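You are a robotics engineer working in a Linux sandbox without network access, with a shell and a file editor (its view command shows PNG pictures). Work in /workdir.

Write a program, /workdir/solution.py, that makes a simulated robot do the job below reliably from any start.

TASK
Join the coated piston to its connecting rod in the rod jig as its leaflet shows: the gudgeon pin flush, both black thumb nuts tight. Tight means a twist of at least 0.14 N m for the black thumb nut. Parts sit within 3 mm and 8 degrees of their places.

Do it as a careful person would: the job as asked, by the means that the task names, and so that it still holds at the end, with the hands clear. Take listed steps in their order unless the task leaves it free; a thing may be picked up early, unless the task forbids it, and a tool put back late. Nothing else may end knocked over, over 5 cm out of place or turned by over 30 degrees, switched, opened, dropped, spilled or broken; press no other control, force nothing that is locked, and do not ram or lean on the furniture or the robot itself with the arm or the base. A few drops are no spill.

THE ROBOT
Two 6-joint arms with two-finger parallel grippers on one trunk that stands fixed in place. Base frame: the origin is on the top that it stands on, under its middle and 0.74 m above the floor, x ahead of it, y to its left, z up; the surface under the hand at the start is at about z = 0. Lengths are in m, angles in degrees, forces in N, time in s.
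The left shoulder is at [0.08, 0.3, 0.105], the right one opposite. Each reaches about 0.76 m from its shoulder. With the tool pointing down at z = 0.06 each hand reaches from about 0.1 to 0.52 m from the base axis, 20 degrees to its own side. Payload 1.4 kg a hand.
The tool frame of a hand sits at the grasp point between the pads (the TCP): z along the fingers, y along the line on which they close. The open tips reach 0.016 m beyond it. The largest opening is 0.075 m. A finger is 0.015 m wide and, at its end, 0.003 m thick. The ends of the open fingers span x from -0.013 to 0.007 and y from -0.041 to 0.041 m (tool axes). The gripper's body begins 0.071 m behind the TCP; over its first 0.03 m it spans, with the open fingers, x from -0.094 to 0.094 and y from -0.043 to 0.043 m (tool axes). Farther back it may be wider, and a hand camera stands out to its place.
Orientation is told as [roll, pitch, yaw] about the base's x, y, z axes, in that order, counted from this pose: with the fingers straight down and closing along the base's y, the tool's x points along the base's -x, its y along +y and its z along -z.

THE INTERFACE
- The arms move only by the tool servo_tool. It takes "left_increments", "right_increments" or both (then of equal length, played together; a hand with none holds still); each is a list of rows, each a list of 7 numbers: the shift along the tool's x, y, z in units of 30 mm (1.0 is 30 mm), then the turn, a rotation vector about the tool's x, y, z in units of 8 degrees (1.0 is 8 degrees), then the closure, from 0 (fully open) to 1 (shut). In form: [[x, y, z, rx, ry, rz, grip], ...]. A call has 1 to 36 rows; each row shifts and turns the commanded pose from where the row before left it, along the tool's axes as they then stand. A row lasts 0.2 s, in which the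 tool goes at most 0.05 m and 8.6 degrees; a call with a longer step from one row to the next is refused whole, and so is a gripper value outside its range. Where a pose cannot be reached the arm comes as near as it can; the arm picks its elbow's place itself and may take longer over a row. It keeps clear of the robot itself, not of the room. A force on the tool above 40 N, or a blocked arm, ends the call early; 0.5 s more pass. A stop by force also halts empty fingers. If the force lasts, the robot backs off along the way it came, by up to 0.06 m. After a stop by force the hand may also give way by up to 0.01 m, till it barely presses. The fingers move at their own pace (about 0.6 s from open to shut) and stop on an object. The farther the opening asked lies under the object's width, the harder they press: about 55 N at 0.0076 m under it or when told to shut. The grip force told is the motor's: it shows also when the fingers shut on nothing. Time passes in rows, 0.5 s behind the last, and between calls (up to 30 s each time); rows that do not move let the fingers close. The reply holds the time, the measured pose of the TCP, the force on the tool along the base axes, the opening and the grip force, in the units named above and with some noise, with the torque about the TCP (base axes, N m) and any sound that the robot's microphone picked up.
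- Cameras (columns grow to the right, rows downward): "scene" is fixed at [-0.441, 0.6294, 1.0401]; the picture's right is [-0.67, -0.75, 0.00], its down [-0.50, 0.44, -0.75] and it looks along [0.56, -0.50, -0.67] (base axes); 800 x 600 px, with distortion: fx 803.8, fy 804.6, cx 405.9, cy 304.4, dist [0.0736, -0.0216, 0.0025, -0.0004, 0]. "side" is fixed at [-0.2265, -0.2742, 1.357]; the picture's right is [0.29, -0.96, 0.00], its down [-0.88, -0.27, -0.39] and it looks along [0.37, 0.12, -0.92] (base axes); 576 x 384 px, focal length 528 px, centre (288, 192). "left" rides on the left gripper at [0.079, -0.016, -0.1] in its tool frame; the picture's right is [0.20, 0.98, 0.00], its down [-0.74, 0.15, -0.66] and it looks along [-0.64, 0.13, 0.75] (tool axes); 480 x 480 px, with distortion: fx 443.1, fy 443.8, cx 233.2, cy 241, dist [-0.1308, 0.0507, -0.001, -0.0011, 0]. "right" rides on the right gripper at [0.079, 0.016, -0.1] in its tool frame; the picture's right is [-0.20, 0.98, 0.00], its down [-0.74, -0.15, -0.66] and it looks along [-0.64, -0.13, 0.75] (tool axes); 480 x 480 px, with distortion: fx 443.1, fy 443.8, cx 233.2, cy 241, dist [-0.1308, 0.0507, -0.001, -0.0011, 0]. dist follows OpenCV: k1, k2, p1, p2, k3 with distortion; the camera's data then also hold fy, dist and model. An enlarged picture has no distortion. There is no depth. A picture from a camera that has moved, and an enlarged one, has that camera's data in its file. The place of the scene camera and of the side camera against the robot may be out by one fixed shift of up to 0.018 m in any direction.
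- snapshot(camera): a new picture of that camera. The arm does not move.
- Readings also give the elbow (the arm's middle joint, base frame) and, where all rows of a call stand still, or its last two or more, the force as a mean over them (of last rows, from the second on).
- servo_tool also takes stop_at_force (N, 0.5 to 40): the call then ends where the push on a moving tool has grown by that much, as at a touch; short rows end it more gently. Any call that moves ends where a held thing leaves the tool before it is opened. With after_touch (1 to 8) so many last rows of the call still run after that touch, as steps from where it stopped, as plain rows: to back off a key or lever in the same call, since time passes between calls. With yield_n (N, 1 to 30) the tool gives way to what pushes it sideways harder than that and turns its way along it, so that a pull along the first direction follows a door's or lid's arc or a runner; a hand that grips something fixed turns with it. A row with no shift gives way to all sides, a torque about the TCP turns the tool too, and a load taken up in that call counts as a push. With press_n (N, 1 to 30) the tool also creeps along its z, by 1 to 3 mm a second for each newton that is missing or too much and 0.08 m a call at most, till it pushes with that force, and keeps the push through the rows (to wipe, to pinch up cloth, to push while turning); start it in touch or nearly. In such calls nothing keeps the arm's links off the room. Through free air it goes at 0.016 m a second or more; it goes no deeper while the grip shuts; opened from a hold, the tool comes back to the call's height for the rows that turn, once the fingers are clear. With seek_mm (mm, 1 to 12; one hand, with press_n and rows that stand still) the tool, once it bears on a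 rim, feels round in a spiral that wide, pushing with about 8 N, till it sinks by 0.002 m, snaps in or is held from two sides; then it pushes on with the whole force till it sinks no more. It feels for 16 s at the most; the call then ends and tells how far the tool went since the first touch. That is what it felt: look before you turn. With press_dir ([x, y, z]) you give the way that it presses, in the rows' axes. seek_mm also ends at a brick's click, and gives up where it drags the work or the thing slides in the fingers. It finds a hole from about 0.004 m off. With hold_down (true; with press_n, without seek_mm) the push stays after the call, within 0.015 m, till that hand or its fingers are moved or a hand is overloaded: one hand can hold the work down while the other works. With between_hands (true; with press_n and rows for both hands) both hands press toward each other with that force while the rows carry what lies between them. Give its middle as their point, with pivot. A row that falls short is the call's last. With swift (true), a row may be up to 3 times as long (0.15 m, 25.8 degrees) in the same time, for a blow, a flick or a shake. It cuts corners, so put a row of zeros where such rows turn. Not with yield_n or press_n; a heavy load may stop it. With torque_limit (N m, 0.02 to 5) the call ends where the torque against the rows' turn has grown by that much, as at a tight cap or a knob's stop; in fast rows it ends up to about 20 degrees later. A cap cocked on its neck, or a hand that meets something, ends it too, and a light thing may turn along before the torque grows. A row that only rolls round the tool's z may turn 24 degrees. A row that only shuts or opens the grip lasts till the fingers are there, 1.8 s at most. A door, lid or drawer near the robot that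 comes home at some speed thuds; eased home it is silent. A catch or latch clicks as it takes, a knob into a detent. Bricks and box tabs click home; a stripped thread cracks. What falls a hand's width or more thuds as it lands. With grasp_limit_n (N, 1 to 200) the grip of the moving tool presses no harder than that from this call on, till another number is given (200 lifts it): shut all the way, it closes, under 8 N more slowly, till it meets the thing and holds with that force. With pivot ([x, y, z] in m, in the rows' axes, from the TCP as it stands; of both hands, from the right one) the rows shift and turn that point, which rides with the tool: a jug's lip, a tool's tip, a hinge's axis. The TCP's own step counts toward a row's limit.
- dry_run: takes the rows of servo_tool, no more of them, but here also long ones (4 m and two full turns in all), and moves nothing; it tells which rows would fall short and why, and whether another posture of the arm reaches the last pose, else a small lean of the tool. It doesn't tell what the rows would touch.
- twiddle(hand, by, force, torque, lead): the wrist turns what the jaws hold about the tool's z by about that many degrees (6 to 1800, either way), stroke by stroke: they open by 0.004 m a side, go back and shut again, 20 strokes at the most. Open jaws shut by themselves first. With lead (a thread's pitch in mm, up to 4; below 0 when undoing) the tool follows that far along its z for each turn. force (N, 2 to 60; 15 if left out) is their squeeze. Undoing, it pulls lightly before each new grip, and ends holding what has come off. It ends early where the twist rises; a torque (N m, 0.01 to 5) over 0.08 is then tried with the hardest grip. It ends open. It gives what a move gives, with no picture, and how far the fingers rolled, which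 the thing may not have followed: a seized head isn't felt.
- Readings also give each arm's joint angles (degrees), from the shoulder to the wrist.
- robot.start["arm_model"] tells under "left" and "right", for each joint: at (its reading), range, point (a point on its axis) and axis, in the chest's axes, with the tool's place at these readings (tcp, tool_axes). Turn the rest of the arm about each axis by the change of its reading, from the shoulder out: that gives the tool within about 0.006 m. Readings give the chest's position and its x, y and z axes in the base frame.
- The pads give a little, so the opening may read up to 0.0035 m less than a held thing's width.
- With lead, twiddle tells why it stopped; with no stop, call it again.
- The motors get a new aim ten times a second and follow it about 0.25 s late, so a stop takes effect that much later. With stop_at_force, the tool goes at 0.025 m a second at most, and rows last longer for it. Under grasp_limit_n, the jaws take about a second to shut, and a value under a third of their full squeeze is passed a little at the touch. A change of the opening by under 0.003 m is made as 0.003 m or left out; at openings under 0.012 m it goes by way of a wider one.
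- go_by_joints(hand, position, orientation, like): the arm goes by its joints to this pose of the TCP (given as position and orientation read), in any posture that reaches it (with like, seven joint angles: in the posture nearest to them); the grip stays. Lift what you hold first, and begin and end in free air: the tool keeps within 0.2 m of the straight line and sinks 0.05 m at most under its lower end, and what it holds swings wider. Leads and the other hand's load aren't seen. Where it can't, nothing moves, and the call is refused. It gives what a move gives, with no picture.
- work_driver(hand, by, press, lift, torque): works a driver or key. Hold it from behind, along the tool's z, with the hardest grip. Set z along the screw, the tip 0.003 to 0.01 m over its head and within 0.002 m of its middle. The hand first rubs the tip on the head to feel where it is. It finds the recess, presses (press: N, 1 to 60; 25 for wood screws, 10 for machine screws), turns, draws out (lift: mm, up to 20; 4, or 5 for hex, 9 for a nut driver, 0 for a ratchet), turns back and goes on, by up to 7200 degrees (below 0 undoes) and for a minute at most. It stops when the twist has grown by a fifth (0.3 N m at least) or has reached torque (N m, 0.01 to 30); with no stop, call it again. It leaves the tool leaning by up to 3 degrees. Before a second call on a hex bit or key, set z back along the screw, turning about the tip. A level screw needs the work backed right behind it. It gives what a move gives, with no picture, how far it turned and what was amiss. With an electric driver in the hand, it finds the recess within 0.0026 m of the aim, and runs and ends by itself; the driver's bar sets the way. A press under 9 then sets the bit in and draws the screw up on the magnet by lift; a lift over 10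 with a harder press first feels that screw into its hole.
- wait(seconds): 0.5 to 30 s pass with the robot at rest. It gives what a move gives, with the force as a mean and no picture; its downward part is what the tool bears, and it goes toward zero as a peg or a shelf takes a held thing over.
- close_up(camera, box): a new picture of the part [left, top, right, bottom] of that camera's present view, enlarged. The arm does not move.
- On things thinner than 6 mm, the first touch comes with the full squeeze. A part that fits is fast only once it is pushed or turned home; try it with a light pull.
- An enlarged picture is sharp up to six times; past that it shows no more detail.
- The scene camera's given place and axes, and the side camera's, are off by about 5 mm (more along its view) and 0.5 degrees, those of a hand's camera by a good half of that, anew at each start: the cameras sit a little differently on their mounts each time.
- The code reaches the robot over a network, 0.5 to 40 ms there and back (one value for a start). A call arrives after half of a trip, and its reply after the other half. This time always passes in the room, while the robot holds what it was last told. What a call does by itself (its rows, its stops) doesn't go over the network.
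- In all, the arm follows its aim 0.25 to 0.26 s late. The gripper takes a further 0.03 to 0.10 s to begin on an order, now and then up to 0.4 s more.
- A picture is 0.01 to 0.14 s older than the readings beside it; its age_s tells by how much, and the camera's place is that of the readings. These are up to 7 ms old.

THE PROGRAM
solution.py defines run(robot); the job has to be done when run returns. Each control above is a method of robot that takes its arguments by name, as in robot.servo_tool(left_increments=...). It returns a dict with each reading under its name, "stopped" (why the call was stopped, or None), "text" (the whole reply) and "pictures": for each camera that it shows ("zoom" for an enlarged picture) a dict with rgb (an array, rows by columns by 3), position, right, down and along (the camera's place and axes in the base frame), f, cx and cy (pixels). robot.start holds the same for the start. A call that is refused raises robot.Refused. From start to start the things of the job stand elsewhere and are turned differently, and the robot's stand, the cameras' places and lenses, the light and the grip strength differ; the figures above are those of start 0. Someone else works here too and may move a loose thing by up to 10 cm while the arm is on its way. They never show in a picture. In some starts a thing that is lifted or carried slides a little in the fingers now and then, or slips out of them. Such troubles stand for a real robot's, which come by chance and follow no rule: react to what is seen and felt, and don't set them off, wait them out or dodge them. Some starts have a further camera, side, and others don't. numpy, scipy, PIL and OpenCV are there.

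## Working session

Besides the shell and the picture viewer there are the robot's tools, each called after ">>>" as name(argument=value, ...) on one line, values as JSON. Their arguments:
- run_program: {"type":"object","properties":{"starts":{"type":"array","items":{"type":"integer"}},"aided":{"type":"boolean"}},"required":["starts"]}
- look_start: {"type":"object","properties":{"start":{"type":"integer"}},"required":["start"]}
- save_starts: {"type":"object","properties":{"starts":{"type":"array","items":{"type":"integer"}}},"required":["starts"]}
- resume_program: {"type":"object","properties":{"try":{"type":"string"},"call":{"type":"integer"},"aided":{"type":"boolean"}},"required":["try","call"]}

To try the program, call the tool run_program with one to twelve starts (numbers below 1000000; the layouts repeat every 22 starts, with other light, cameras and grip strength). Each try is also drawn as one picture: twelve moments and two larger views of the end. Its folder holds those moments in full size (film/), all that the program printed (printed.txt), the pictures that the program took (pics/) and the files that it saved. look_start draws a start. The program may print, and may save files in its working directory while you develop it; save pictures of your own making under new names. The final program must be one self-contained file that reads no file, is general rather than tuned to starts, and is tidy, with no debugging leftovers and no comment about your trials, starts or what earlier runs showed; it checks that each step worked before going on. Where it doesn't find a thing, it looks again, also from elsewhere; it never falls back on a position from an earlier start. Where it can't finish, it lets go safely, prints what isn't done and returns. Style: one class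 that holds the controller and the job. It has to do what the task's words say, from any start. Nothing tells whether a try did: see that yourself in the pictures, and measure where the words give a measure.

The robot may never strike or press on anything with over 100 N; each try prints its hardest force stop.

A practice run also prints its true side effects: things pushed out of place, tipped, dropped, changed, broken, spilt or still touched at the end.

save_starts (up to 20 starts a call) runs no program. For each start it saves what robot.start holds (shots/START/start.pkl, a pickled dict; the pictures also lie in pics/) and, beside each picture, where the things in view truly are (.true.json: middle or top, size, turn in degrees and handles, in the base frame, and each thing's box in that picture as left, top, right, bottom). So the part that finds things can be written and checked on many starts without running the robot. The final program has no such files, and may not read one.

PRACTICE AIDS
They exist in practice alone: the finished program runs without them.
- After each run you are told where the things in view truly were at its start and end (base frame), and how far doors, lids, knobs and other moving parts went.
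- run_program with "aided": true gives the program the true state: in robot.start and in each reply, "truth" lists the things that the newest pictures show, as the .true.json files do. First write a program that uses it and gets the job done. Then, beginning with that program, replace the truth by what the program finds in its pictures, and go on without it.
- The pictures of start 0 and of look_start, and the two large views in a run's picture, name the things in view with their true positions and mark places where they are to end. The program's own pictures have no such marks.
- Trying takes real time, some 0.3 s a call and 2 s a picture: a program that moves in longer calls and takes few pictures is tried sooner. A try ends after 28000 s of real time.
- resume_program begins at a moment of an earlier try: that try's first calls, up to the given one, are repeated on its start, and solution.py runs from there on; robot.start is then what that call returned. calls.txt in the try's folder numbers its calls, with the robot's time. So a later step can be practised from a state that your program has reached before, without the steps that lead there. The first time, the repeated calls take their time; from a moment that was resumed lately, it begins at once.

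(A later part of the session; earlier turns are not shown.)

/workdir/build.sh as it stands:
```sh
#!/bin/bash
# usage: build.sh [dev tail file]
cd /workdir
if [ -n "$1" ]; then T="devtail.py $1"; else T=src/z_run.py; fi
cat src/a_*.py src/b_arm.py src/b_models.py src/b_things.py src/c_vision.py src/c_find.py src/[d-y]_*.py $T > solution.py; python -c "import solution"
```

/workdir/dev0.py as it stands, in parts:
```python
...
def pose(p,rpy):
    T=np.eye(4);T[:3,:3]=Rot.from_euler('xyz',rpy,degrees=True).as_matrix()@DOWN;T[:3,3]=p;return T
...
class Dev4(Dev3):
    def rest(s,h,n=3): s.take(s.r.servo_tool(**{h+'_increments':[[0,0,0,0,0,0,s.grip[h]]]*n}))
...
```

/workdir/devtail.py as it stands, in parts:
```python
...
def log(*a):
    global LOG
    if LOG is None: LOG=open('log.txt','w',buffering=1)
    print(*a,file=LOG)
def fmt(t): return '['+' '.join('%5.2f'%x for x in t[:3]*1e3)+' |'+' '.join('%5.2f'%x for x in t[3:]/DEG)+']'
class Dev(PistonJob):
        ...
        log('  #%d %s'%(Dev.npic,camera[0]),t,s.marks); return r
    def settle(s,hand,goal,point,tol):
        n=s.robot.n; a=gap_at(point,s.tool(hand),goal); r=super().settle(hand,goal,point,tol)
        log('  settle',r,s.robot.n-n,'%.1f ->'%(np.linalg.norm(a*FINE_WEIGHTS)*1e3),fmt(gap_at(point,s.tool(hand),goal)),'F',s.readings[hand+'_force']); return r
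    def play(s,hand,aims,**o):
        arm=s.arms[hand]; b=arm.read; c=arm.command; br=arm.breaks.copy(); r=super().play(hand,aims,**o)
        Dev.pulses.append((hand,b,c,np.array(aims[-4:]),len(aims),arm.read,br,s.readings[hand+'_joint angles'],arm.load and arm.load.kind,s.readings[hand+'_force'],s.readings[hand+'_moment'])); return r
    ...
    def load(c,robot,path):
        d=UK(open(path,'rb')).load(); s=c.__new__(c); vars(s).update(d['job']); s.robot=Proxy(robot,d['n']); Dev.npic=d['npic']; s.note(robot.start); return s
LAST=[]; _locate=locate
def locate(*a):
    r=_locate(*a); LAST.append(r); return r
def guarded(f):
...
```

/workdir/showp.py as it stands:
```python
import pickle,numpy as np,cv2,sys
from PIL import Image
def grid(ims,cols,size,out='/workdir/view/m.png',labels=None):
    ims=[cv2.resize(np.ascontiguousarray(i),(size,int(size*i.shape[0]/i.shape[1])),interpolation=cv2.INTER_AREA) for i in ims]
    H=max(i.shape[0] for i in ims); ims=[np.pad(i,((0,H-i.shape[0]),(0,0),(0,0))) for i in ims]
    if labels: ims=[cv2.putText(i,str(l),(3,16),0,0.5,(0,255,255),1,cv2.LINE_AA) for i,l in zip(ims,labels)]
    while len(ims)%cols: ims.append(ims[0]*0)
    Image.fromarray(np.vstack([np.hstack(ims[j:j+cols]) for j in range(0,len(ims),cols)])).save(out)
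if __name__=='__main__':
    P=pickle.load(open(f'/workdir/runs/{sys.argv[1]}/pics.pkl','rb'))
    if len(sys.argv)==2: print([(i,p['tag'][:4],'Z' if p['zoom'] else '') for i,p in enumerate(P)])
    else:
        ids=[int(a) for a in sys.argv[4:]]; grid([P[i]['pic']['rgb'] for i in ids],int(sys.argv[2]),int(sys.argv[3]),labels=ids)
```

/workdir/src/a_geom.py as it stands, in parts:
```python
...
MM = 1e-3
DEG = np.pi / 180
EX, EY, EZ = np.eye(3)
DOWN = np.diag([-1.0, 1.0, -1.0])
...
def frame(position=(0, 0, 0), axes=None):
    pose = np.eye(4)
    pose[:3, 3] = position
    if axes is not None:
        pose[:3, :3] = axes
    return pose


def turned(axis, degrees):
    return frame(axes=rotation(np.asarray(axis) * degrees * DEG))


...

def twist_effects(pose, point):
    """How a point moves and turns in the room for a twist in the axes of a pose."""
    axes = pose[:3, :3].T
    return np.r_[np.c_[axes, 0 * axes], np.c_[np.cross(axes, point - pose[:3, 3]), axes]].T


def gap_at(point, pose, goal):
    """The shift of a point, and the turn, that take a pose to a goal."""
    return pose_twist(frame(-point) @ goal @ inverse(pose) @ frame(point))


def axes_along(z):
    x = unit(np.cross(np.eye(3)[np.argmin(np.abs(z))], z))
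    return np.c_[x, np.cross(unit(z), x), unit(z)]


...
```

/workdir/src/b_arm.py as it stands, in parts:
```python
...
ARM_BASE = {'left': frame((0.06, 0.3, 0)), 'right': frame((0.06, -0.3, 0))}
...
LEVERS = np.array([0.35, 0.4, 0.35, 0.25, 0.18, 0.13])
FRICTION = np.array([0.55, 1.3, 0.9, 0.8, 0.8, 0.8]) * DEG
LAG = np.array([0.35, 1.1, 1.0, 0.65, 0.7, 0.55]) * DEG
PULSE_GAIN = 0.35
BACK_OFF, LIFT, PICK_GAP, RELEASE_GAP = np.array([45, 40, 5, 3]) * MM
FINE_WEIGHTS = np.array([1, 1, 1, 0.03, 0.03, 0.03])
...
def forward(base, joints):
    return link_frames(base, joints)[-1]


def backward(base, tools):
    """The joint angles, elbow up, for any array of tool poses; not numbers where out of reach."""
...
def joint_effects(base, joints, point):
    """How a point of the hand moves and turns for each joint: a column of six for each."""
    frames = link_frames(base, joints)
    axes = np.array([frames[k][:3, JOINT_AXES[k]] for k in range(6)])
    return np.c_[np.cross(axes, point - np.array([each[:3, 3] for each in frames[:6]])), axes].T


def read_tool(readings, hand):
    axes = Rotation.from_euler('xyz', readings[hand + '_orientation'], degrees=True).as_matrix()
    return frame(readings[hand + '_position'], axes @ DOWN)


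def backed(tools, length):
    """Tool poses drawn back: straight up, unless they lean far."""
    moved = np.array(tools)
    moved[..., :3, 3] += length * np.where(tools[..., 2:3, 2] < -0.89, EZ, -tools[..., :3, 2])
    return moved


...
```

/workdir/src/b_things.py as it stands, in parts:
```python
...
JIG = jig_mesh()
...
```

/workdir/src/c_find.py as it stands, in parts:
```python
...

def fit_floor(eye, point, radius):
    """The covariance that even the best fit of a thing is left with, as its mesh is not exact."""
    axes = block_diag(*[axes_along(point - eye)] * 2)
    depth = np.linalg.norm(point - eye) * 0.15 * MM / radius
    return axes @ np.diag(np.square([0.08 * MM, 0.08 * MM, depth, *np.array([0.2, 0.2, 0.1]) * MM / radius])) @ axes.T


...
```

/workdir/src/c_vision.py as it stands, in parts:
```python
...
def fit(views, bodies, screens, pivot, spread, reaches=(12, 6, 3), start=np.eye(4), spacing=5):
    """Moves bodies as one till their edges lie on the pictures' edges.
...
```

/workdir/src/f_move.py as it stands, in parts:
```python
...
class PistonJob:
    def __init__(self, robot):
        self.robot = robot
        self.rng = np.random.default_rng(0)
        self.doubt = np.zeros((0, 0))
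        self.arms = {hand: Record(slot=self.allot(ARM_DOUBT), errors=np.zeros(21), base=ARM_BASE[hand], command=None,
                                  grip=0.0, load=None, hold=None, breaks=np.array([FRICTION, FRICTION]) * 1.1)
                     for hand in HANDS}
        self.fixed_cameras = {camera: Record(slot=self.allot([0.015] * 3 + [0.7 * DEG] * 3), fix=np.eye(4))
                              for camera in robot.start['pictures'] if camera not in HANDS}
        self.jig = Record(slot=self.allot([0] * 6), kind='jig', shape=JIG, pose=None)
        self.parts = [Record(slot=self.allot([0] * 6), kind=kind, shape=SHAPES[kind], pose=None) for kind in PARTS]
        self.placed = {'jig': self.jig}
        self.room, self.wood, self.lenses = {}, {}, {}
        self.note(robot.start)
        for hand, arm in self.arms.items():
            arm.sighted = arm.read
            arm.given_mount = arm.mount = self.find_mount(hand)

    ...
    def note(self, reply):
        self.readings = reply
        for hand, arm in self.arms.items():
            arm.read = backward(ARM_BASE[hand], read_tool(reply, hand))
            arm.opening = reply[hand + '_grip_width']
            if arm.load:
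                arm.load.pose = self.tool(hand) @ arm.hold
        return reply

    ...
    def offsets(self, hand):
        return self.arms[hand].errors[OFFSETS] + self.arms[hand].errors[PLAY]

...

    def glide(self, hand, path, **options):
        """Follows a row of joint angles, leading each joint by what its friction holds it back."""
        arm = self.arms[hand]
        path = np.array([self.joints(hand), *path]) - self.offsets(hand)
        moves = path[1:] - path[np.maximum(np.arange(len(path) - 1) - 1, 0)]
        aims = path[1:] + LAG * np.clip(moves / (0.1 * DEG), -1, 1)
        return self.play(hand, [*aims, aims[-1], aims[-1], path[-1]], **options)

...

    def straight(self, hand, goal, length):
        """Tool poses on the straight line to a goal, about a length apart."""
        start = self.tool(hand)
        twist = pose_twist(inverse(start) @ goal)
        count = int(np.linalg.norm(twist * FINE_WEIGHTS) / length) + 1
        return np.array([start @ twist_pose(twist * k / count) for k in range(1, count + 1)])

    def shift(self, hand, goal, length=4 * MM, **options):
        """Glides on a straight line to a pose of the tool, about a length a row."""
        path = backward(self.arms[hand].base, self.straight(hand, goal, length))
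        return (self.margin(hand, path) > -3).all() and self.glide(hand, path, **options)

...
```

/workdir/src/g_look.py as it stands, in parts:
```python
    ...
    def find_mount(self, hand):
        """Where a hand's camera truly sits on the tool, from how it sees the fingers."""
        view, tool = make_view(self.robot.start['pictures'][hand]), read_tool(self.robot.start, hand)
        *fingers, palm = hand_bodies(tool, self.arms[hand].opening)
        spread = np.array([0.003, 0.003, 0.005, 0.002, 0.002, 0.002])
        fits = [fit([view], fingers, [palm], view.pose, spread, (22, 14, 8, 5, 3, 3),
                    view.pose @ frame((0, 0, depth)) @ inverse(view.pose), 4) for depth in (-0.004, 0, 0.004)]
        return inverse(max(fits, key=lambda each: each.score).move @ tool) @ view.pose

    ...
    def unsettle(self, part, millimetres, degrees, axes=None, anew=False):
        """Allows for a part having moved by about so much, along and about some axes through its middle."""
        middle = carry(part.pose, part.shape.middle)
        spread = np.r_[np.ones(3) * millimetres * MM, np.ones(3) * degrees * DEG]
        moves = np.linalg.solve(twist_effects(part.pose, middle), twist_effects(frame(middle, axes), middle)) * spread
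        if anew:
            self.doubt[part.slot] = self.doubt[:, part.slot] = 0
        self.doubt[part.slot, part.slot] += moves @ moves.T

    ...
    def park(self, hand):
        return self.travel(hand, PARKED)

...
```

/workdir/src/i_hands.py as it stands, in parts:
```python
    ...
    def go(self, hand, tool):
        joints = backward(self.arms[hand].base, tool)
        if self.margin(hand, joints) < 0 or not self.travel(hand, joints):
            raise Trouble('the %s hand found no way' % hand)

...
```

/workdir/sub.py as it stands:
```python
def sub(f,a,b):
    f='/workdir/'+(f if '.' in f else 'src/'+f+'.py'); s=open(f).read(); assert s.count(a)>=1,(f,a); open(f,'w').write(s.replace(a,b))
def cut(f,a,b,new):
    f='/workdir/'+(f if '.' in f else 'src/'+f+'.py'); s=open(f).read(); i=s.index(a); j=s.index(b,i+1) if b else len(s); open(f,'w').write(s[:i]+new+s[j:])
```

View /workdir/view/m.png

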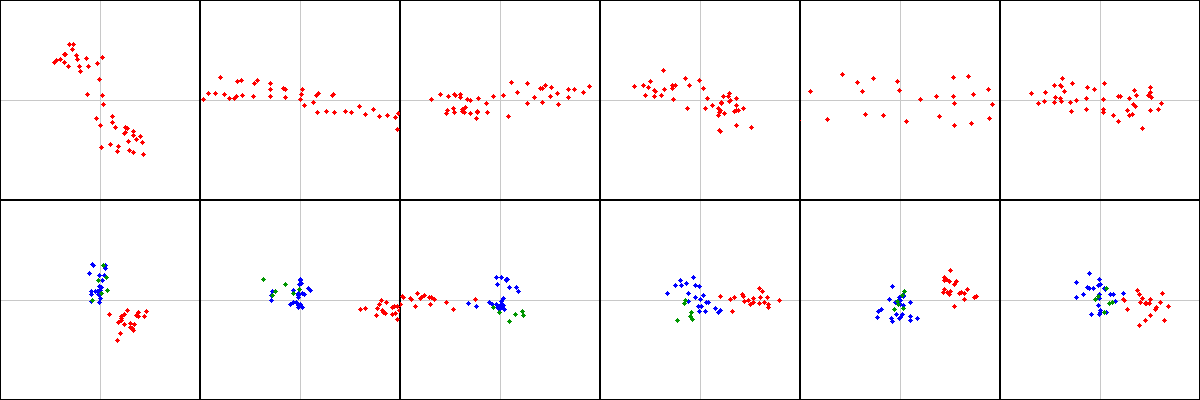

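```bash
cd /workdir && cat > t35.py <<'E'
import pickle,numpy as np,sys
np.set_printoptions(precision=2,suppress=True,linewidth=200,sign=' ',floatmode='fixed')
P=pickle.load(open(sys.argv[1]+'/pulses.pkl','rb')); D=np.pi/180
for i,(h,bf,c,aims,n,af,br,ja,ld,F,M) in enumerate(P):
    if n>3: print('%3d'%i,h[0],'%3d'%n,'%-6s'%ld,'move',np.round((af-bf)/D).astype(int),'lead',(aims[0]-aims[-1])/D,'cmd-q',(aims[0]-af)/D)
E
python t35.py runs/016_start0
```

```text
  1 r  21 None   move [ 55  53 -19  -7  15 -78] lead [ 0.35  1.10 -1.00 -0.65  0.70 -0.55] cmd-q [ 0.18  0.57  0.31 -1.25  0.39 -0.75]
  2 r  10 None   move [ 0  1  4 -2  1 -9] lead [ 0.09  1.10  1.00 -0.65  0.70 -0.55] cmd-q [ 0.10  1.00  1.20 -0.98  0.66 -0.67]
  6 r   7 None   move [ 0  0  4 -4  0  0] lead [ 0.35  0.56  1.00 -0.65 -0.20  0.48] cmd-q [ 0.40  0.44  0.55 -0.48 -0.24  0.28]
 20 r  13 cup    move [ 0  0 -7  8  0  0] lead [ 0.00 -0.71 -1.00  0.65  0.00  0.00] cmd-q [ 0.00 -1.28 -1.30  0.84  0.07  0.00]
 21 r  19 cup    move [-21 -28  23  -8 -20 106] lead [-0.35  1.10  1.00 -0.65 -0.70  0.55] cmd-q [-0.54  0.17  1.54 -1.13 -0.39  0.44]
 22 l  17 None   move [-19  60 -11   1 -67   1] lead [-0.35  1.10 -1.00  0.65 -0.70  0.45] cmd-q [-0.33  1.13 -0.89  0.64 -1.34  0.46]
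 23 r   6 cup    move [ 0  1  0  0  0  0] lead [-0.35  1.10 -0.54 -0.65 -0.70  0.06] cmd-q [-0.55  0.83 -0.45 -0.67 -0.64  0.03]
 25 r  35 cup    move [  0   3  19 -21   0   0] lead [-0.01  1.10  1.00 -0.65 -0.00  0.05] cmd-q [-0.15  0.87  0.76 -0.76 -0.02  0.05]
113 r   4 cup    move [ 0  0  0  0  0  0] lead [-0.03  1.10  0.91 -0.29 -0.70 -0.16] cmd-q [-0.14  1.06  0.92 -0.22 -0.58 -0.30]
115 r  18 None   move [ 0 -2 -8 10  0  0] lead [ 0.00 -1.10 -1.00  0.65  0.00  0.00] cmd-q [ 0.07 -2.02 -0.35  0.27  0.04  0.10]
116 l  17 None   move [ 19 -60  12  -2  67  -1] lead [ 0.35 -1.10  1.00 -0.65  0.70 -0.42] cmd-q [ 0.19 -0.53  0.19 -0.49  0.81 -0.46]
118 r  22 None   move [ 42  21 -33  17  19 -74] lead [ 0.35  1.10 -1.00  0.65  0.70 -0.55] cmd-q [ 0.40  0.79 -0.66  0.56  0.37 -0.72]
119 r   8 None   move [-1  0  4 -5  1 -1] lead [-0.35 -0.94  1.00 -0.65  0.70 -0.55] cmd-q [-0.26 -1.10  1.51 -0.87  0.38 -0.40]
124 r   7 None   move [ 0  0  3 -3 -1  0] lead [ 0.35  1.10  1.00 -0.65 -0.70  0.55] cmd-q [ 0.39  0.89  1.04 -0.68 -0.59  0.60]
139 r  14 piston move [ 0  0 -9  9  0  0] lead [ 0.00  0.26 -1.00  0.65  0.00  0.00] cmd-q [ 0.14 -0.23 -0.34  0.51 -0.11  0.12]
140 r  19 piston move [-42 -22  16   4 -22  90] lead [-0.35  1.10  1.00 -0.65 -0.70  0.55] cmd-q [-0.64  0.00  1.54 -1.39 -0.55  0.33]
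141 l  22 None   move [-39  -4  55 -70 -21  72] lead [-0.35 -1.10  1.00 -0.65 -0.70  0.55] cmd-q [-0.40 -0.94  1.07 -1.45 -0.71  0.58]
142 r   6 piston move [ 0  0  1 -1  0  0] lead [-0.35 -1.10  1.00 -0.65 -0.16 -0.55] cmd-q [-0.90 -1.88  1.20 -1.12 -0.07 -1.18]
146 r  31 piston move [  0   1  19 -19   1   0] lead [-0.09  1.10  1.00 -0.65  0.34 -0.27] cmd-q [-0.40  0.40  0.94 -0.97  0.40 -0.88]
215 r   9 piston move [ 0  1  1 -1  0  0] lead [ 0.09  1.10  1.00 -0.65  0.21 -0.10] cmd-q [-0.09  0.68  2.20 -2.20  0.38 -0.25]
217 r  18 None   move [ 0 -1 -9 10  0  0] lead [ 0.00 -0.93 -1.00  0.65  0.00  0.00] cmd-q [-0.01 -1.72 -0.65  0.64 -0.05 -0.08]
```

```bash
cd /workdir && python showp.py 005_start0; python showp.py 006_start0; python showp.py 007_start7; ls view | head -30; ls runs/003_start0/pics runs/004_start0/pics | head -40
```

```text
[(0, 'nut', ''), (1, 'nut', 'Z'), (2, 'nut', ''), (3, 'nut', 'Z'), (4, 'nut', ''), (5, 'nut', 'Z'), (6, 'nut', ''), (7, 'nut', 'Z'), (8, 'pin', ''), (9, 'pin', 'Z'), (10, 'pin', ''), (11, 'pin', 'Z'), (12, 'pin', ''), (13, 'pin', 'Z'), (14, 'pin', ''), (15, 'pin', 'Z'), (16, 'shel', ''), (17, 'shel', 'Z'), (18, 'shel', ''), (19, 'shel', 'Z'), (20, 'shel', ''), (21, 'shel', 'Z'), (22, 'shel', ''), (23, 'shel', 'Z'), (24, 'spoo', ''), (25, 'spoo', 'Z'), (26, 'spoo', ''), (27, 'spoo', 'Z'), (28, 'spoo', ''), (29, 'spoo', 'Z'), (30, 'spoo', ''), (31, 'spoo', 'Z'), (32, 'shel', ''), (33, 'shel', 'Z'), (34, 'shel', ''), (35, 'shel', 'Z'), (36, 'shel', ''), (37, 'shel', 'Z'), (38, 'cap', ''), (39, 'cap', 'Z'), (40, 'cap', ''), (41, 'cap', 'Z'), (42, 'rod', ''), (43, 'rod', 'Z'), (44, 'rod', ''), (45, 'rod', 'Z'), (46, 'rod', ''), (47, 'rod', 'Z'), (48, 'rod', ''), (49, 'rod', 'Z'), (50, 'cup', ''), (51, 'cup', 'Z'), (52, 'cup', ''), (53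, 'cup', 'Z'), (54, 'cup', ''), (55, 'cup', 'Z'), (56, 'cup', ''), (57, 'cup', 'Z'), (58, 'pist', ''), (59, 'pist', 'Z'), (60, 'pist', ''), (61, 'pist', 'Z'), (62, 'pist', ''), (63, 'pist', 'Z'), (64, 'pist', ''), (65, 'pist', 'Z')]
[(0, 'nut', ''), (1, 'nut', 'Z'), (2, 'nut', ''), (3, 'nut', 'Z'), (4, 'nut', ''), (5, 'nut', 'Z'), (6, 'shel', ''), (7, 'shel', 'Z'), (8, 'shel', ''), (9, 'shel', 'Z'), (10, 'shel', ''), (11, 'shel', 'Z'), (12, 'shel', ''), (13, 'shel', 'Z'), (14, 'spoo', ''), (15, 'spoo', 'Z'), (16, 'spoo', ''), (17, 'spoo', 'Z'), (18, 'spoo', ''), (19, 'spoo', 'Z'), (20, 'spoo', ''), (21, 'spoo', 'Z'), (22, 'shel', ''), (23, 'shel', 'Z'), (24, 'shel', ''), (25, 'shel', 'Z'), (26, 'shel', ''), (27, 'shel', 'Z'), (28, 'cap', ''), (29, 'cap', 'Z'), (30, 'rod', ''), (31, 'rod', 'Z'), (32, 'cup', ''), (33, 'cup', 'Z'), (34, 'cup', ''), (35, 'cup', 'Z'), (36, 'cup', ''), (37, 'cup', 'Z'), (38, 'cup', ''), (39, 'cup', 'Z'), (40, 'pist', ''), (41, 'pist', 'Z'), (42, 'pist', ''), (43, 'pist', 'Z'), (44, 'pist', ''), (45, 'pist', 'Z')]
[(0, 'fing', ''), (1, 'fing', 'Z'), (2, 'fing', ''), (3, 'fing', 'Z'), (4, 'fing', ''), (5, 'fing', 'Z'), (6, 'fing', ''), (7, 'fing', 'Z'), (8, 'jig', ''), (9, 'jig', 'Z'), (10, 'jig', 'Z'), (11, 'jig', 'Z'), (12, 'jig', ''), (13, 'jig', 'Z'), (14, 'jig', 'Z'), (15, 'jig', 'Z'), (16, 'jig', ''), (17, 'jig', 'Z'), (18, 'jig', 'Z'), (19, 'jig', 'Z'), (20, 'jig', ''), (21, 'jig', 'Z'), (22, 'jig', 'Z'), (23, 'jig', 'Z'), (24, 'jig', ''), (25, 'jig', 'Z'), (26, 'jig', 'Z'), (27, 'jig', 'Z'), (28, 'jig', ''), (29, 'jig', 'Z'), (30, 'jig', 'Z'), (31, 'jig', 'Z'), (32, 'jig', ''), (33, 'jig', 'Z'), (34, 'jig', 'Z'), (35, 'jig', 'Z'), (36, 'cap', ''), (37, 'cap', 'Z'), (38, 'pin', ''), (39, 'pin', 'Z'), (40, 'pin', ''), (41, 'pin', 'Z'), (42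, 'pin', ''), (43, 'pin', 'Z'), (44, 'pin', ''), (45, 'pin', 'Z'), (46, 'rod', ''), (47, 'rod', 'Z'), (48, 'rod', ''), (49, 'rod', 'Z'), (50, 'rod', ''), (51, 'rod', 'Z'), (52, 'rod', ''), (53, 'rod', 'Z'), (54, 'rod', ''), (55, 'rod', 'Z'), (56, 'rod', ''), (57, 'rod', 'Z'), (58, 'rod', ''), (59, 'rod', 'Z'), (60, 'pist', ''), (61, 'pist', 'Z'), (62, 'pist', ''), (63, 'pist', 'Z'), (64, 'pist', ''), (65, 'pist', 'Z'), (66, 'hand', ''), (67, 'hand', 'Z'), (68, 'hand', ''), (69, 'hand', 'Z'), (70, 'hand', ''), (71, 'hand', 'Z'), (72, 'hand', ''), (73, 'hand', 'Z')]
a.png
b.png
m.png
ortho0.png
ortho1.png
scenes0.png
scenes1.png
scenes2.png
scenes3.png
sides0.png
sides1.png
runs/003_start0/pics:
000_left.json
000_left.png
000_right.json
000_right.png
000_scene.json
000_scene.png
000_side.json
000_side.png
002_scene.json
002_scene.png
003_zoom.json
003_zoom.png
004_zoom.json
004_zoom.png
005_zoom.json
005_zoom.png
006_zoom.json
006_zoom.png
007_zoom.json
007_zoom.png
008_zoom.json
008_zoom.png
009_zoom.json
009_zoom.png
010_zoom.json
010_zoom.png
011_zoom.json
011_zoom.png
012_zoom.json
012_zoom.png

runs/004_start0/pics:
000_left.json
000_left.png
000_right.json
000_right.png
000_scene.json
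000_scene.png
000_side.json
```

```bash
cd /workdir && ls runs/004_start0/pics | grep png | tr '\n' ' '; cat mont.py; python mont.py 8 120 $(ls runs/004_start0/pics/*.png | head -40)
```

```text
000_left.png 000_right.png 000_scene.png 000_side.png 009_right.png 012_right.png 014_right.png 016_right.png 019_right.png 021_right.png import sys,glob
from PIL import Image, ImageDraw
def mont(files,out,cols=3,size=None):
    ims=[Image.open(f).convert('RGB') for f in files]
    if size: ims=[i.resize((size,int(i.height*size/i.width)),Image.LANCZOS) for i in ims]
    w=max(i.width for i in ims);h=max(i.height for i in ims)
    W=Image.new('RGB',(w*min(cols,len(ims)),h*((len(ims)+cols-1)//cols)))
    for n,(i,f) in enumerate(zip(ims,files)):
        ImageDraw.Draw(i).text((3,3),f.split('/')[-1],fill=(0,255,255)); W.paste(i,((n%cols)*w,(n//cols)*h))
    W.save(out)
if __name__=='__main__':
    mont(sys.argv[3:],'/workdir/view/m.png',int(sys.argv[1]),int(sys.argv[2]) or None)
```

View /workdir/view/m.png

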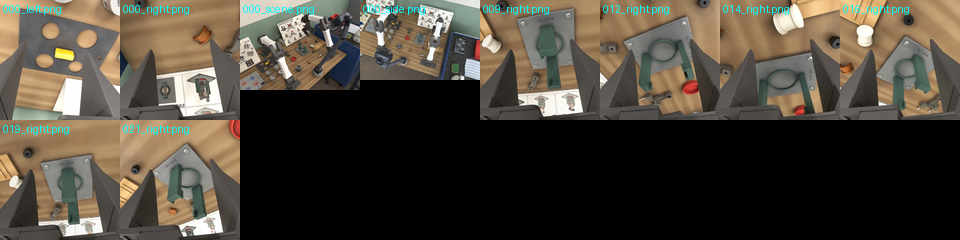

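```bash
cd /workdir && python mont.py 3 420 $(ls runs/003_start0/pics/*zoom.png | head -4)
```

```text
(no output)
```

View /workdir/view/m.png

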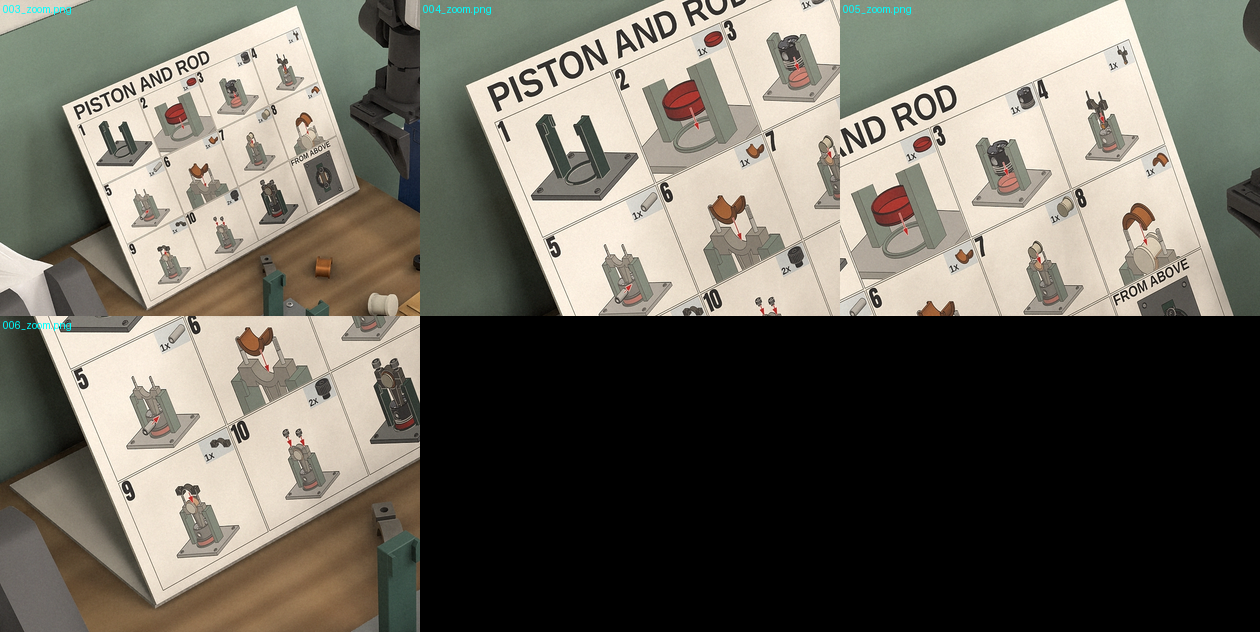

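```bash
cd /workdir
cat > e1.py <<'E'
from sub import *
cut('b_arm','FRICTION = ','BACK_OFF, LIFT','''
# The joints' friction: how far they trail when they move, how large a pulse breaks them loose, how much of the excess
# they then go, how unevenly they do so, and the push that keeps their play on one side at rest.
LAG = np.array([0.4, 1.05, 1.0, 0.7, 0.6, 0.55]) * DEG
BREAKS = np.array([[0.55, 1.5, 1.35, 0.8, 0.7, 0.9], [1.0, 1.5, 1.35, 0.8, 0.8, 1.05]]) * DEG
PULSE_GAIN = 0.4
JUMPS = np.array([0.1, 0.17, 0.17, 0.12, 0.07, 0.1]) * DEG
PRELOAD = np.array([0.25, 0, 0, 0, 0.15, 0.15]) * DEG
JOINT_SETS = np.array(list(product((0, 1), repeat=6)))[1:]

''')
sub('b_arm','''def backed(''','''def read_joints(readings, hand):
    """The joint angles that agree best with their own rounded readings and with those of the tool's pose."""
    joints = (np.delete(readings[hand + '_joint angles'], 2) - [0, 0, 90, 0, 90, 0]) * [1, 1, 1, 1, -1, 1] * DEG
    tool, noise = forward(ARM_BASE[hand], joints), spread(0.1, 0.04)
    effects = joint_effects(ARM_BASE[hand], joints, tool[:3, 3]) / noise[:, None]
    gap = gap_at(tool[:3, 3], tool, read_tool(readings, hand)) / noise
    return joints + np.linalg.solve(effects.T @ effects + np.eye(6) / (0.032 * DEG) ** 2, effects.T @ gap)


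def steadiest_move(effects, gap):
    """The move that closes a gap, given in tolerances, with those joints whose jumps disturb it least."""
    options = effects * JOINT_SETS[:, None]
    normal = options.swapaxes(1, 2) @ options + np.eye(6) / (4 * DEG) ** 2
    moves = np.linalg.solve(normal, options.swapaxes(1, 2) @ gap[:, None])
    left = np.linalg.norm(gap - (options @ moves)[..., 0], axis=1)
    noise = JOINT_SETS * (JUMPS + 0.25 * np.abs(moves[..., 0])) * np.linalg.norm(effects, axis=0)
    return moves[np.argmin(np.sum(noise ** 2, axis=1) + left ** 2 + 100 * np.maximum(left - 0.7, 0)), :, 0]


def backed(''')
sub('a_geom','''def twist_effects(''','''def spread(millimetres, degrees):
    return np.r_[np.ones(3) * millimetres * MM, np.ones(3) * degrees * DEG]


def twist_effects(''')
sub('g_look','''        spread = np.r_[np.ones(3) * millimetres * MM, np.ones(3) * degrees * DEG]
        moves = np.linalg.solve(twist_effects(part.pose, middle), twist_effects(frame(middle, axes), middle)) * spread
''','''        moves = np.linalg.solve(twist_effects(part.pose, middle), twist_effects(frame(middle, axes), middle))
        moves = moves * spread(millimetres, degrees)
''')
sub('g_look','''        spread = np.array([0.003, 0.003, 0.005, 0.002, 0.002, 0.002])
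        fits = [fit([view], fingers, [palm], view.pose, spread, (22''','''        fits = [fit([view], fingers, [palm], view.pose, spread([3, 3, 5], 0.12), (22''')
import re
for f in ('c_vision','c_find'):
    s=open('src/%s.py'%f).read(); open('src/%s.py'%f,'w').write(re.sub(r'\bspread\b','slack',s))
sub('f_move',"breaks=np.array([FRICTION, FRICTION]) * 1.1)","sag=np.zeros(6), breaks=BREAKS.copy())")
sub('f_move',"backward(ARM_BASE[hand], read_tool(reply, hand))","read_joints(reply, hand)")
cut('f_move','    def glide(','    def straight(','''    def glide(self, hand, path, free=True):
        """Follows a row of joint angles, leading each joint by its friction; in free air it learns how they sag."""
        arm = self.arms[hand]
        path = np.array([self.joints(hand), *path]) - self.offsets(hand)
        ways = np.clip((path[1:] - path[np.maximum(np.arange(len(path) - 1) - 1, 0)]) / (0.1 * DEG), -1, 1)
        aims = path[1:] + arm.sag + LAG * ways
        if not self.play(hand, [*aims, aims[-1], aims[-1], path[-1] + arm.sag + PRELOAD]):
            return False
        if free:
            arm.sag += 0.35 * np.clip(path[-1] - arm.read, -DEG, DEG) * (np.abs(ways[-1]) == 1) * (PRELOAD == 0)
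        return True

    def pulse(self, hand, wanted):
        """Breaks some joints loose for one small step, and learns from it how large a pulse that takes."""
        arm = self.arms[hand]
        before, sign, which = arm.read, np.sign(wanted), ((wanted < 0).astype(int), np.arange(6))
        peak = before + arm.sag + np.where(wanted, sign * arm.breaks[which] + wanted / PULSE_GAIN, PRELOAD)
        done = self.play(hand, [peak, before + arm.sag + wanted / 2 + PRELOAD])
        moved = sign * (arm.read - before)
        change = np.clip(0.5 * (np.abs(wanted) - moved) / PULSE_GAIN, np.where(moved < 0.04 * DEG, 0.1, -0.15) * BREAKS[0], 0.4 * DEG)
        arm.breaks[which] = np.clip(arm.breaks[which] + change * np.abs(sign), 0, 2.5 * BREAKS[which])
        return done

    def error(self, hand, goal, point, tolerance):
        """How far a point of the tool is from where a pose has it, in tolerances along and about the jig's axes."""
        return self.scales(tolerance) @ gap_at(point, self.tool(hand), goal)

    def scales(self, tolerance):
        return block_diag(*[self.jig.pose[:3, :3].T] * 2) / tolerance[:, None]

    def settle(self, hand, goal, point, tolerance, tries=20):
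        """Brings the tool to a pose by pulses; tells whether it got there."""
        for _ in range(tries):
            gap = self.error(hand, goal, point, tolerance)
            if np.linalg.norm(gap) < 1:
                return True
            wanted = steadiest_move(self.scales(tolerance) @ joint_effects(self.arms[hand].base, self.joints(hand), point), gap)
            if not self.pulse(hand, wanted * min(1, 0.6 * DEG / np.abs(wanted).max())):
                break
        return False

''')
sub('f_move','''length=4 * MM, **options):
        """Glides on a straight line to a pose of the tool, about a length a row."""''','''length=4 * MM, free=True):
        """Glides on a straight line to a pose of the tool, about a length a row."""''')
sub('f_move','self.glide(hand, path, **options)','self.glide(hand, path, free)')
sub('c_find','''def fit_floor(eye, point, radius):
    """The covariance that even the best fit of a thing is left with, as its mesh is not exact."""
    axes = block_diag(*[axes_along(point - eye)] * 2)
    depth = np.linalg.norm(point - eye) * 0.15 * MM / radius
''','''def fit_floor(eye, point, radius):
    """The covariance that even the best fit of a thing is left with, as its mesh is not exact."""
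    axes = block_diag(*[axes_along(point - eye)] * 2)
    depth = np.linalg.norm(point - eye) * (0.2 if radius >= JIG.radius else 0.6) * MM / radius
''')
cut('devtail.py','    def settle(','    def play(','''    def settle(s,hand,goal,point,tol,*o):
        n=s.robot.n; a=gap_at(point,s.tool(hand),goal); r=super().settle(hand,goal,point,tol,*o)
        log('  settle',r,s.robot.n-n,'%.1f ->'%(np.linalg.norm(a*FINE_WEIGHTS)*1e3),fmt(gap_at(point,s.tool(hand),goal)),'F',s.readings[hand+'_force']); return r
''')
sub('devtail.py',"Dev.npic=d['npic']; s.note","Dev.npic=d['npic']\n        for a in s.arms.values():\n            if not hasattr(a,'sag'): a.sag=np.zeros(6); a.breaks=BREAKS.copy()\n        s.note")
E
python e1.py; grep -n "slack" src/c_*.py | cut -c1-170
cat > dev4.py <<'E'
@guarded
def run(robot,box):
    j=Dev.load(robot,'/workdir/runs/014_start%d/ck_survey.pkl'%{48:0,54:1,55:3,62:4}[int(open('/workdir/which.txt').read())]); box.append(j); Dev.keep=False
    rng=np.random.default_rng(0)
    for hand,T in (('right',frame((0,0,.135),DOWN)@turned(EY,15)),('left',frame((0,0.02,.15))@turned(EX,-70)@turned(EZ,-90)@frame(axes=DOWN))):
        T=j.jig.pose@T; j.go(hand,backed(T,.03)); 
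        for k in range(8):
            G=frame(rng.normal(0,.002,3))@T; j.shift(hand,frame((0,0,.02))@G); j.shift(hand,frame((0,0,.004))@G); p=G[:3,3]
            j.settle(hand,G,p,spread([.3,.3,.8],.5))
            j.settle(hand,frame((0,0,-.003))@G,p,spread([.5,.5,1],1.2))
            log('     sag',j.arms[hand].sag/DEG,'br',j.arms[hand].breaks.ravel()/DEG)
        j.park(hand)
E
echo 48 > which.txt; ./build.sh dev4.py
```

```text
src/c_find.py:67:def search(view, shape, poses, screens, slack, reach, keep=3):
src/c_find.py:79:        result = fit([view], [(shape, pose)], screens, frame(carry(pose, shape.middle)), slack, reaches, spacing=2 + shrink)
src/c_find.py:109:    scale, slack = pixels_per_metre(view, pivot[:3, 3]), np.sqrt(np.diag(prior))
src/c_find.py:110:    shift, turn = slack[:3].max(), np.linalg.norm(slack[3:]) * shape.radius
src/c_find.py:115:        starts += [each.pose @ inverse(pose) for each in search(view, shape, poses, screens, 2 * slack, 3 * shift, 4)[:2]]
src/c_find.py:149:    fits = search(view, shape, poses, [], KINDS[kind].slack, reach, keep)
src/c_vision.py:143:def fit(views, bodies, screens, pivot, slack, reaches=(12, 6, 3), start=np.eye(4), spacing=5):
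src/c_vision.py:146:    The slack tells how far they may be from where they are given, as a twist in the pivot's axes.
src/c_vision.py:149:    prior = np.diag(1 / np.square(slack)) if np.ndim(slack) == 1 else np.linalg.inv(slack)
```

```bash
cd /workdir && sed -i 's/turned(EZ,-90)/turned(EZ,90)/' dev4.py && ./build.sh dev4.py
```

```text
(no output)
```

>>> resume_program(try="014_start0", call=48)

```text
start 0: the program ran to its end; ended at 117 s after 0 calls; force stops 0; side effects: none; picture: runs/017_start0/film.png
truly, at the start (base frame, m): 
truly, at the end (base frame, m): 
Traceback (most recent call last):
  File "solution.py", line 1762, in run
    try: f(robot,box)
         ~^^^^^^^^^^^
  File "solution.py", line 1772, in run
    T=j.jig.pose@T; j.go(hand,backed(T,.03));
                    ~~~~^^^^^^^^^^^^^^^^^^^^
  File "solution.py", line 1575, in go
    raise Trouble('the %s hand found no way' % hand)
<run_path>.Trouble: the right hand found no way

cpu 0
```

```bash
cd /workdir && sed -i "s/frame((0,0,.135),DOWN)@turned(EY,15)/frame((0,-0.07,.10))@turned(EY,-15)@frame(axes=DOWN)/; s/frame((0,0.02,.15))/frame((0,0.03,.15))/" dev4.py && ./build.sh dev4.py
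```

```text
(no output)
```

>>> resume_program(try="014_start0", call=48)

```text
start 0: the program ran to its end; ended at 370 s after 246 calls; force stops 0; side effects: none; picture: runs/018_start0/film.png
truly, at the start (base frame, m): 
truly, at the end (base frame, m): 
Traceback (most recent call last):
  File "solution.py", line 1762, in run
    try: f(robot,box)
         ~^^^^^^^^^^^
  File "solution.py", line 1772, in run
    T=j.jig.pose@T; j.go(hand,backed(T,.03));
                    ~~~~^^^^^^^^^^^^^^^^^^^^
  File "solution.py", line 1575, in go
    raise Trouble('the %s hand found no way' % hand)
<run_path>.Trouble: the left hand found no way

cpu 2
```

```bash
cd /workdir && cat runs/018_start0/log.txt | cut -c1-150
```

```text
  settle True 6 4.1 -> [-0.06 -0.01 -0.33 | 0.24  0.08  0.06] F [1.7, -0.9, 0.9]
  settle True 9 3.3 -> [-0.20  0.01 -0.66 | 0.50 -0.33 -0.26] F [1.3, -0.2, -0.5]
     sag [ 0.   -0.21 -0.1  -0.12  0.    0.  ] br [0.55 1.41 1.15 0.8  0.66 0.5  1.57 0.83 1.35 0.67 0.75 0.94]
  settle False 20 3.3 -> [ 1.11  0.77 -0.18 | 0.38 -0.43  0.15] F [-0.2, 0.8, 0.2]
  settle True 14 3.5 -> [ 0.13 -0.03  0.04 | 0.78 -0.19  0.18] F [-0.1, -1.0, -0.5]
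     sag [ 0.   -0.23 -0.18 -0.01  0.    0.  ] br [0.57 0.99 1.32 1.18 0.85 0.34 2.42 1.78 1.35 0.71 0.75 1.2 ]
  settle True 13 5.8 -> [-0.00 -0.14 -0.56 |-0.07 -0.20  0.03] F [-1.2, 0.1, -1.1]
  settle False 20 3.6 -> [ 0.90 -1.31  0.88 | 0.79 -0.58 -0.19] F [0.1, -1.9, -0.4]
     sag [ 0.   -0.23  0.1  -0.16  0.    0.  ] br [0.82 1.12 1.   1.04 0.69 0.27 2.42 1.4  1.35 0.71 0.73 1.48]
  settle False 20 4.3 -> [ 2.76 -6.16 -0.02 | 0.09  0.06 -0.94] F [0.4, -0.2, 0.2]
  settle True 8 7.4 -> [ 0.02  0.24 -0.34 | 0.44 -0.41  0.08] F [0.0, -0.1, 0.0]
     sag [ 0.   -0.26 -0.15  0.01  0.    0.  ] br [0.74 1.11 1.38 1.   0.81 0.16 2.42 1.62 1.35 0.69 0.53 1.83]
  settle True 10 4.8 -> [-0.11 -0.21 -0.39 |-0.08  0.05 -0.12] F [-0.5, -0.4, -0.9]
  settle False 20 3.4 -> [ 5.69 -12.21  0.44 | 0.76 -0.49 -2.26] F [0.9, 0.1, 0.0]
     sag [ 0.   -0.34 -0.05 -0.05  0.    0.  ] br [0.74 1.28 1.51 0.81 0.73 0.21 2.5  1.96 1.35 1.06 0.62 2.19]
  settle False 20 3.8 -> [ 0.42 -2.02 -0.08 |-0.02  0.43 -0.29] F [2.5, 1.0, 0.3]
  settle False 20 3.7 -> [ 1.77 -5.32  0.44 | 0.70 -0.10 -0.90] F [-1.4, -1.2, -1.2]
     sag [ 0.   -0.34 -0.11 -0.    0.    0.  ] br [0.65 1.25 1.31 0.85 0.63 0.   2.5  1.61 1.35 1.03 0.95 2.31]
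  settle False 20 4.2 -> [ 0.18  0.41 -0.35 | 0.20 -0.35 -0.47] F [-0.3, -0.6, -0.1]
  settle False 20 3.4 -> [-0.39 -0.37 -1.09 | 0.29 -0.44 -0.30] F [-0.4, -0.3, -0.3]
     sag [ 0.   -0.34 -0.16 -0.01  0.    0.  ] br [0.65 1.14 1.41 1.04 0.76 0.41 2.5  1.46 1.35 1.15 0.75 2.09]
  settle True 6 4.7 -> [ 0.15 -0.17 -0.04 | 0.09  0.18  0.08] F [-0.5, -0.3, 0.4]
  settle True 2 3.1 -> [ 0.35  0.16 -0.22 | 0.44 -0.34 -0.42] F [-1.8, -2.3, 0.4]
     sag [ 0.   -0.37 -0.14  0.05  0.    0.  ] br [0.65 1.19 1.2  0.95 0.76 0.54 2.5  1.23 1.35 1.17 0.93 1.68]
Traceback (most recent call last):
  File "solution.py", line 1762, in run
    try: f(robot,box)
         ~^^^^^^^^^^^
  File "solution.py", line 1772, in run
    T=j.jig.pose@T; j.go(hand,backed(T,.03));
                    ~~~~^^^^^^^^^^^^^^^^^^^^
  File "solution.py", line 1575, in go
    raise Trouble('the %s hand found no way' % hand)
<run_path>.Trouble: the left hand found no way
```

```bash
cd /workdir && sed -i "s#runs/016_start0#runs/'+sys.argv[3]+'#" t29.py && python t29.py 14 36 018_start0 | cut -c1-200 | sed 's/ c \[[^]]*\]//'; python t29.py 126 140 018_start0 | sed 's/ c \[[^]]*\]//'
```

```text
246
14 r p [ 0.25 -1.97 -0.10 -0.12  0.15  1.57] r [ 0.25 -0.35 -0.10 -0.12  0.15  0.31] mv [ 0.07 -0.51  0.00  0.00 -0.04  0.59]
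15 r p [ 0.25  1.16 -0.10 -0.12  0.15 -2.14] r [ 0.25 -0.10 -0.10 -0.12  0.15 -0.05] mv [ 0.04  0.01 -0.01 -0.00  0.01 -0.61]
16 r p [-1.70  1.43 -0.10 -0.12  0.15  1.34] r [ 0.22 -0.10 -0.10 -0.12  0.15  0.29] mv [-0.04  0.10  0.00 -0.00  0.01  0.61]
17 r p [ 0.25  1.35 -0.10 -0.12 -0.91 -1.86] r [ 0.25 -0.15 -0.10 -0.12  0.14 -0.02] mv [ 0.02 -0.00  0.01 -0.01 -0.10 -0.38]
18 r glide 9 None err [-0.01  0.27 -0.00  0.04 -0.24 -0.15]
19 r glide 8 None err [-0.05  0.11  0.39 -0.14 -0.27 -0.16]
20 r p [-1.93  2.67 -0.18 -1.00  0.15  0.70] r [ 0.18  0.07 -0.18 -0.07  0.15  0.19] mv [-0.41  0.81  0.01  0.01  0.07  0.09]
21 r p [ 1.08 -1.61 -0.18 -1.25  0.78 -1.10] r [ 0.36 -0.34 -0.18 -0.09  0.17  0.12] mv [ 0.20  0.01  0.01 -0.10  0.20 -0.14]
22 r p [ 0.25 -1.95 -0.18 -1.11 -1.08  0.67] r [ 0.25 -0.35 -0.18 -0.04  0.08  0.19] mv [ 0.16  0.03 -0.04 -0.02 -0.06  0.03]
23 r p [-1.86 -2.29 -0.18 -0.01 -1.09  0.72] r [ 0.18 -0.35 -0.18 -0.01  0.10  0.18] mv [-0.13 -0.34 -0.07  0.00 -0.13  0.01]
24 r p [ 0.25 -0.23  1.57 -1.49  0.15  0.83] r [ 0.25 -0.23 -0.06 -0.10  0.15  0.18] mv [ 0.09 -0.08  0.30 -0.29  0.02  0.09]
25 r p [ 0.25 -0.23 -0.18  0.89 -1.25  0.15] r [ 0.25 -0.23 -0.18  0.01  0.06  0.15] mv [ 0.19 -0.01  0.01 -0.00 -0.13  0.09]
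26 r p [-2.06 -0.23 -0.18  0.97  0.15 -1.02] r [ 0.14 -0.23 -0.18  0.01  0.15  0.11] mv [-0.12  0.00 -0.00  0.20 -0.01  0.00]
27 r p [-1.89 -0.23 -0.18 -1.29  0.15  0.15] r [ 0.20 -0.23 -0.18 -0.09  0.15  0.15] mv [-0.15 -0.00 -0.00 -0.02  0.06 -0.07]
28 r p [ 0.25 -0.23 -0.18 -1.43  0.15  0.15] r [ 0.25 -0.23 -0.18 -0.08  0.15  0.15] mv [ 0.02  0.05 -0.04 -0.00 -0.00  0.07]
29 r p [ 0.25 -0.23 -0.18 -1.50  0.15  0.15] r [ 0.25 -0.23 -0.18 -0.06  0.15  0.15] mv [-0.04 -0.06  0.05 -0.26 -0.01  0.01]
30 r p [ 0.25 -0.23 -0.18  1.02  0.71  0.15] r [ 0.25 -0.23 -0.18  0.05  0.18  0.15] mv [ 0.01 -0.00 -0.04  0.06  0.00  0.01]
31 r p [ 0.25 -0.23 -0.18  1.04  0.80 -1.27] r [ 0.25 -0.23 -0.18  0.04  0.18  0.08] mv [ 0.06  0.01  0.03  0.11 -0.03 -0.01]
32 r p [ 0.25 -0.23 -0.18 -1.28  0.15 -1.44] r [ 0.25 -0.23 -0.18 -0.04  0.15  0.08] mv [-0.05 -0.01 -0.02 -0.30  0.02 -0.09]
33 r p [ 0.25 -0.23 -0.18  1.47  0.15  0.84] r [ 0.25 -0.23 -0.18  0.13  0.15  0.19] mv [-0.01 -0.01 -0.00  0.10  0.01  0.00]
34 r p [ 0.25 -0.23 -0.18  1.43  0.15  0.94] r [ 0.25 -0.23 -0.18  0.08  0.15  0.19] mv [-0.01  0.03 -0.00  0.29 -0.01  0.21]
35 r p [ 0.25 -0.23 -0.18 -1.32  0.97 -1.76] r [ 0.25 -0.23 -0.18 -0.07  0.19  0.03] mv [ 0.06 -0.02  0.01 -0.18  0.27 -0.38]
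246
126 r p [-3.61 -0.34 -0.05 -0.05  0.15  0.15] r [ 0.03 -0.34 -0.05 -0.05  0.15  0.15] mv [ 0.08 -0.01 -0.00  0.02 -0.03  0.19]
127 r p [-3.81 -0.34 -0.05 -0.05  0.15 -2.08] r [-0.01 -0.34 -0.05 -0.05  0.15  0.11] mv [-0.20 -0.03 -0.00  0.02  0.01 -0.10]
128 r p [-3.32  1.31 -0.05 -0.05  0.15  0.15] r [ 0.09 -0.29 -0.05 -0.05  0.15  0.15] mv [-0.42 -0.01  0.01  0.01 -0.01 -0.05]
129 r p [ 0.25 -0.34 -0.05 -1.21  1.32 -1.97] r [ 0.25 -0.34 -0.05 -0.08  0.25  0.13] mv [-0.03  0.00 -0.00  0.00  0.27 -0.41]
130 r p [ 0.25 -0.34 -0.05 -1.30  0.15  0.88] r [ 0.25 -0.34 -0.05 -0.08  0.15  0.31] mv [ 0.03  0.03  0.01 -0.12  0.01  0.25]
131 r p [ 0.25  2.72 -0.05 -0.05  0.15 -2.00] r [ 0.25 -0.04 -0.05 -0.05  0.15  0.09] mv [ 0.02  0.98 -0.02  0.01  0.00 -0.32]
132 r p [ 0.25 -2.67 -0.05 -0.05  0.15  0.15] r [ 0.25 -0.48 -0.05 -0.05  0.15  0.15] mv [ 0.21 -0.63 -0.02  0.01 -0.09  0.12]
133 r p [-2.88  1.89 -0.05 -0.05  0.15  0.15] r [ 0.16 -0.16 -0.05 -0.05  0.15  0.15] mv [ 0.05  0.69 -0.01  0.01  0.07  0.06]
134 r p [ 0.25 -2.55 -0.05  1.11 -2.07  1.13] r [ 0.25 -0.50 -0.05 -0.02 -0.14  0.34] mv [ 0.25 -0.21  0.01  0.11 -0.57  0.35]
135 r p [-3.14 -2.19 -0.05 -1.23  0.15  0.15] r [ 0.12 -0.40 -0.05 -0.08  0.15  0.15] mv [-0.13 -0.09  0.03 -0.11 -0.02  0.07]
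136 r p [-2.81 -2.06 -0.05 -0.05  0.15  0.15] r [ 0.19 -0.37 -0.05 -0.05  0.15  0.15] mv [ 0.21  0.00 -0.05 -0.01  0.00  0.00]
137 r p [-3.33 -0.34 -0.05  1.10  0.15  0.15] r [ 0.08 -0.34 -0.05 -0.01  0.15  0.15] mv [ 0.13  0.01  0.00  0.25  0.02  0.18]
138 r p [-3.71 -0.34 -0.05 -1.44  0.15 -1.84] r [ 0.01 -0.34 -0.05 -0.13  0.15  0.10] mv [ 0.26 -0.02 -0.02 -0.19 -0.02  0.11]
139 r p [-4.00 -0.34 -0.05  0.87  0.15 -2.23] r [-0.05 -0.34 -0.05 -0.03  0.15  0.07] mv [ 0.23 -0.03  0.03  0.14  0.00 -0.08]
```

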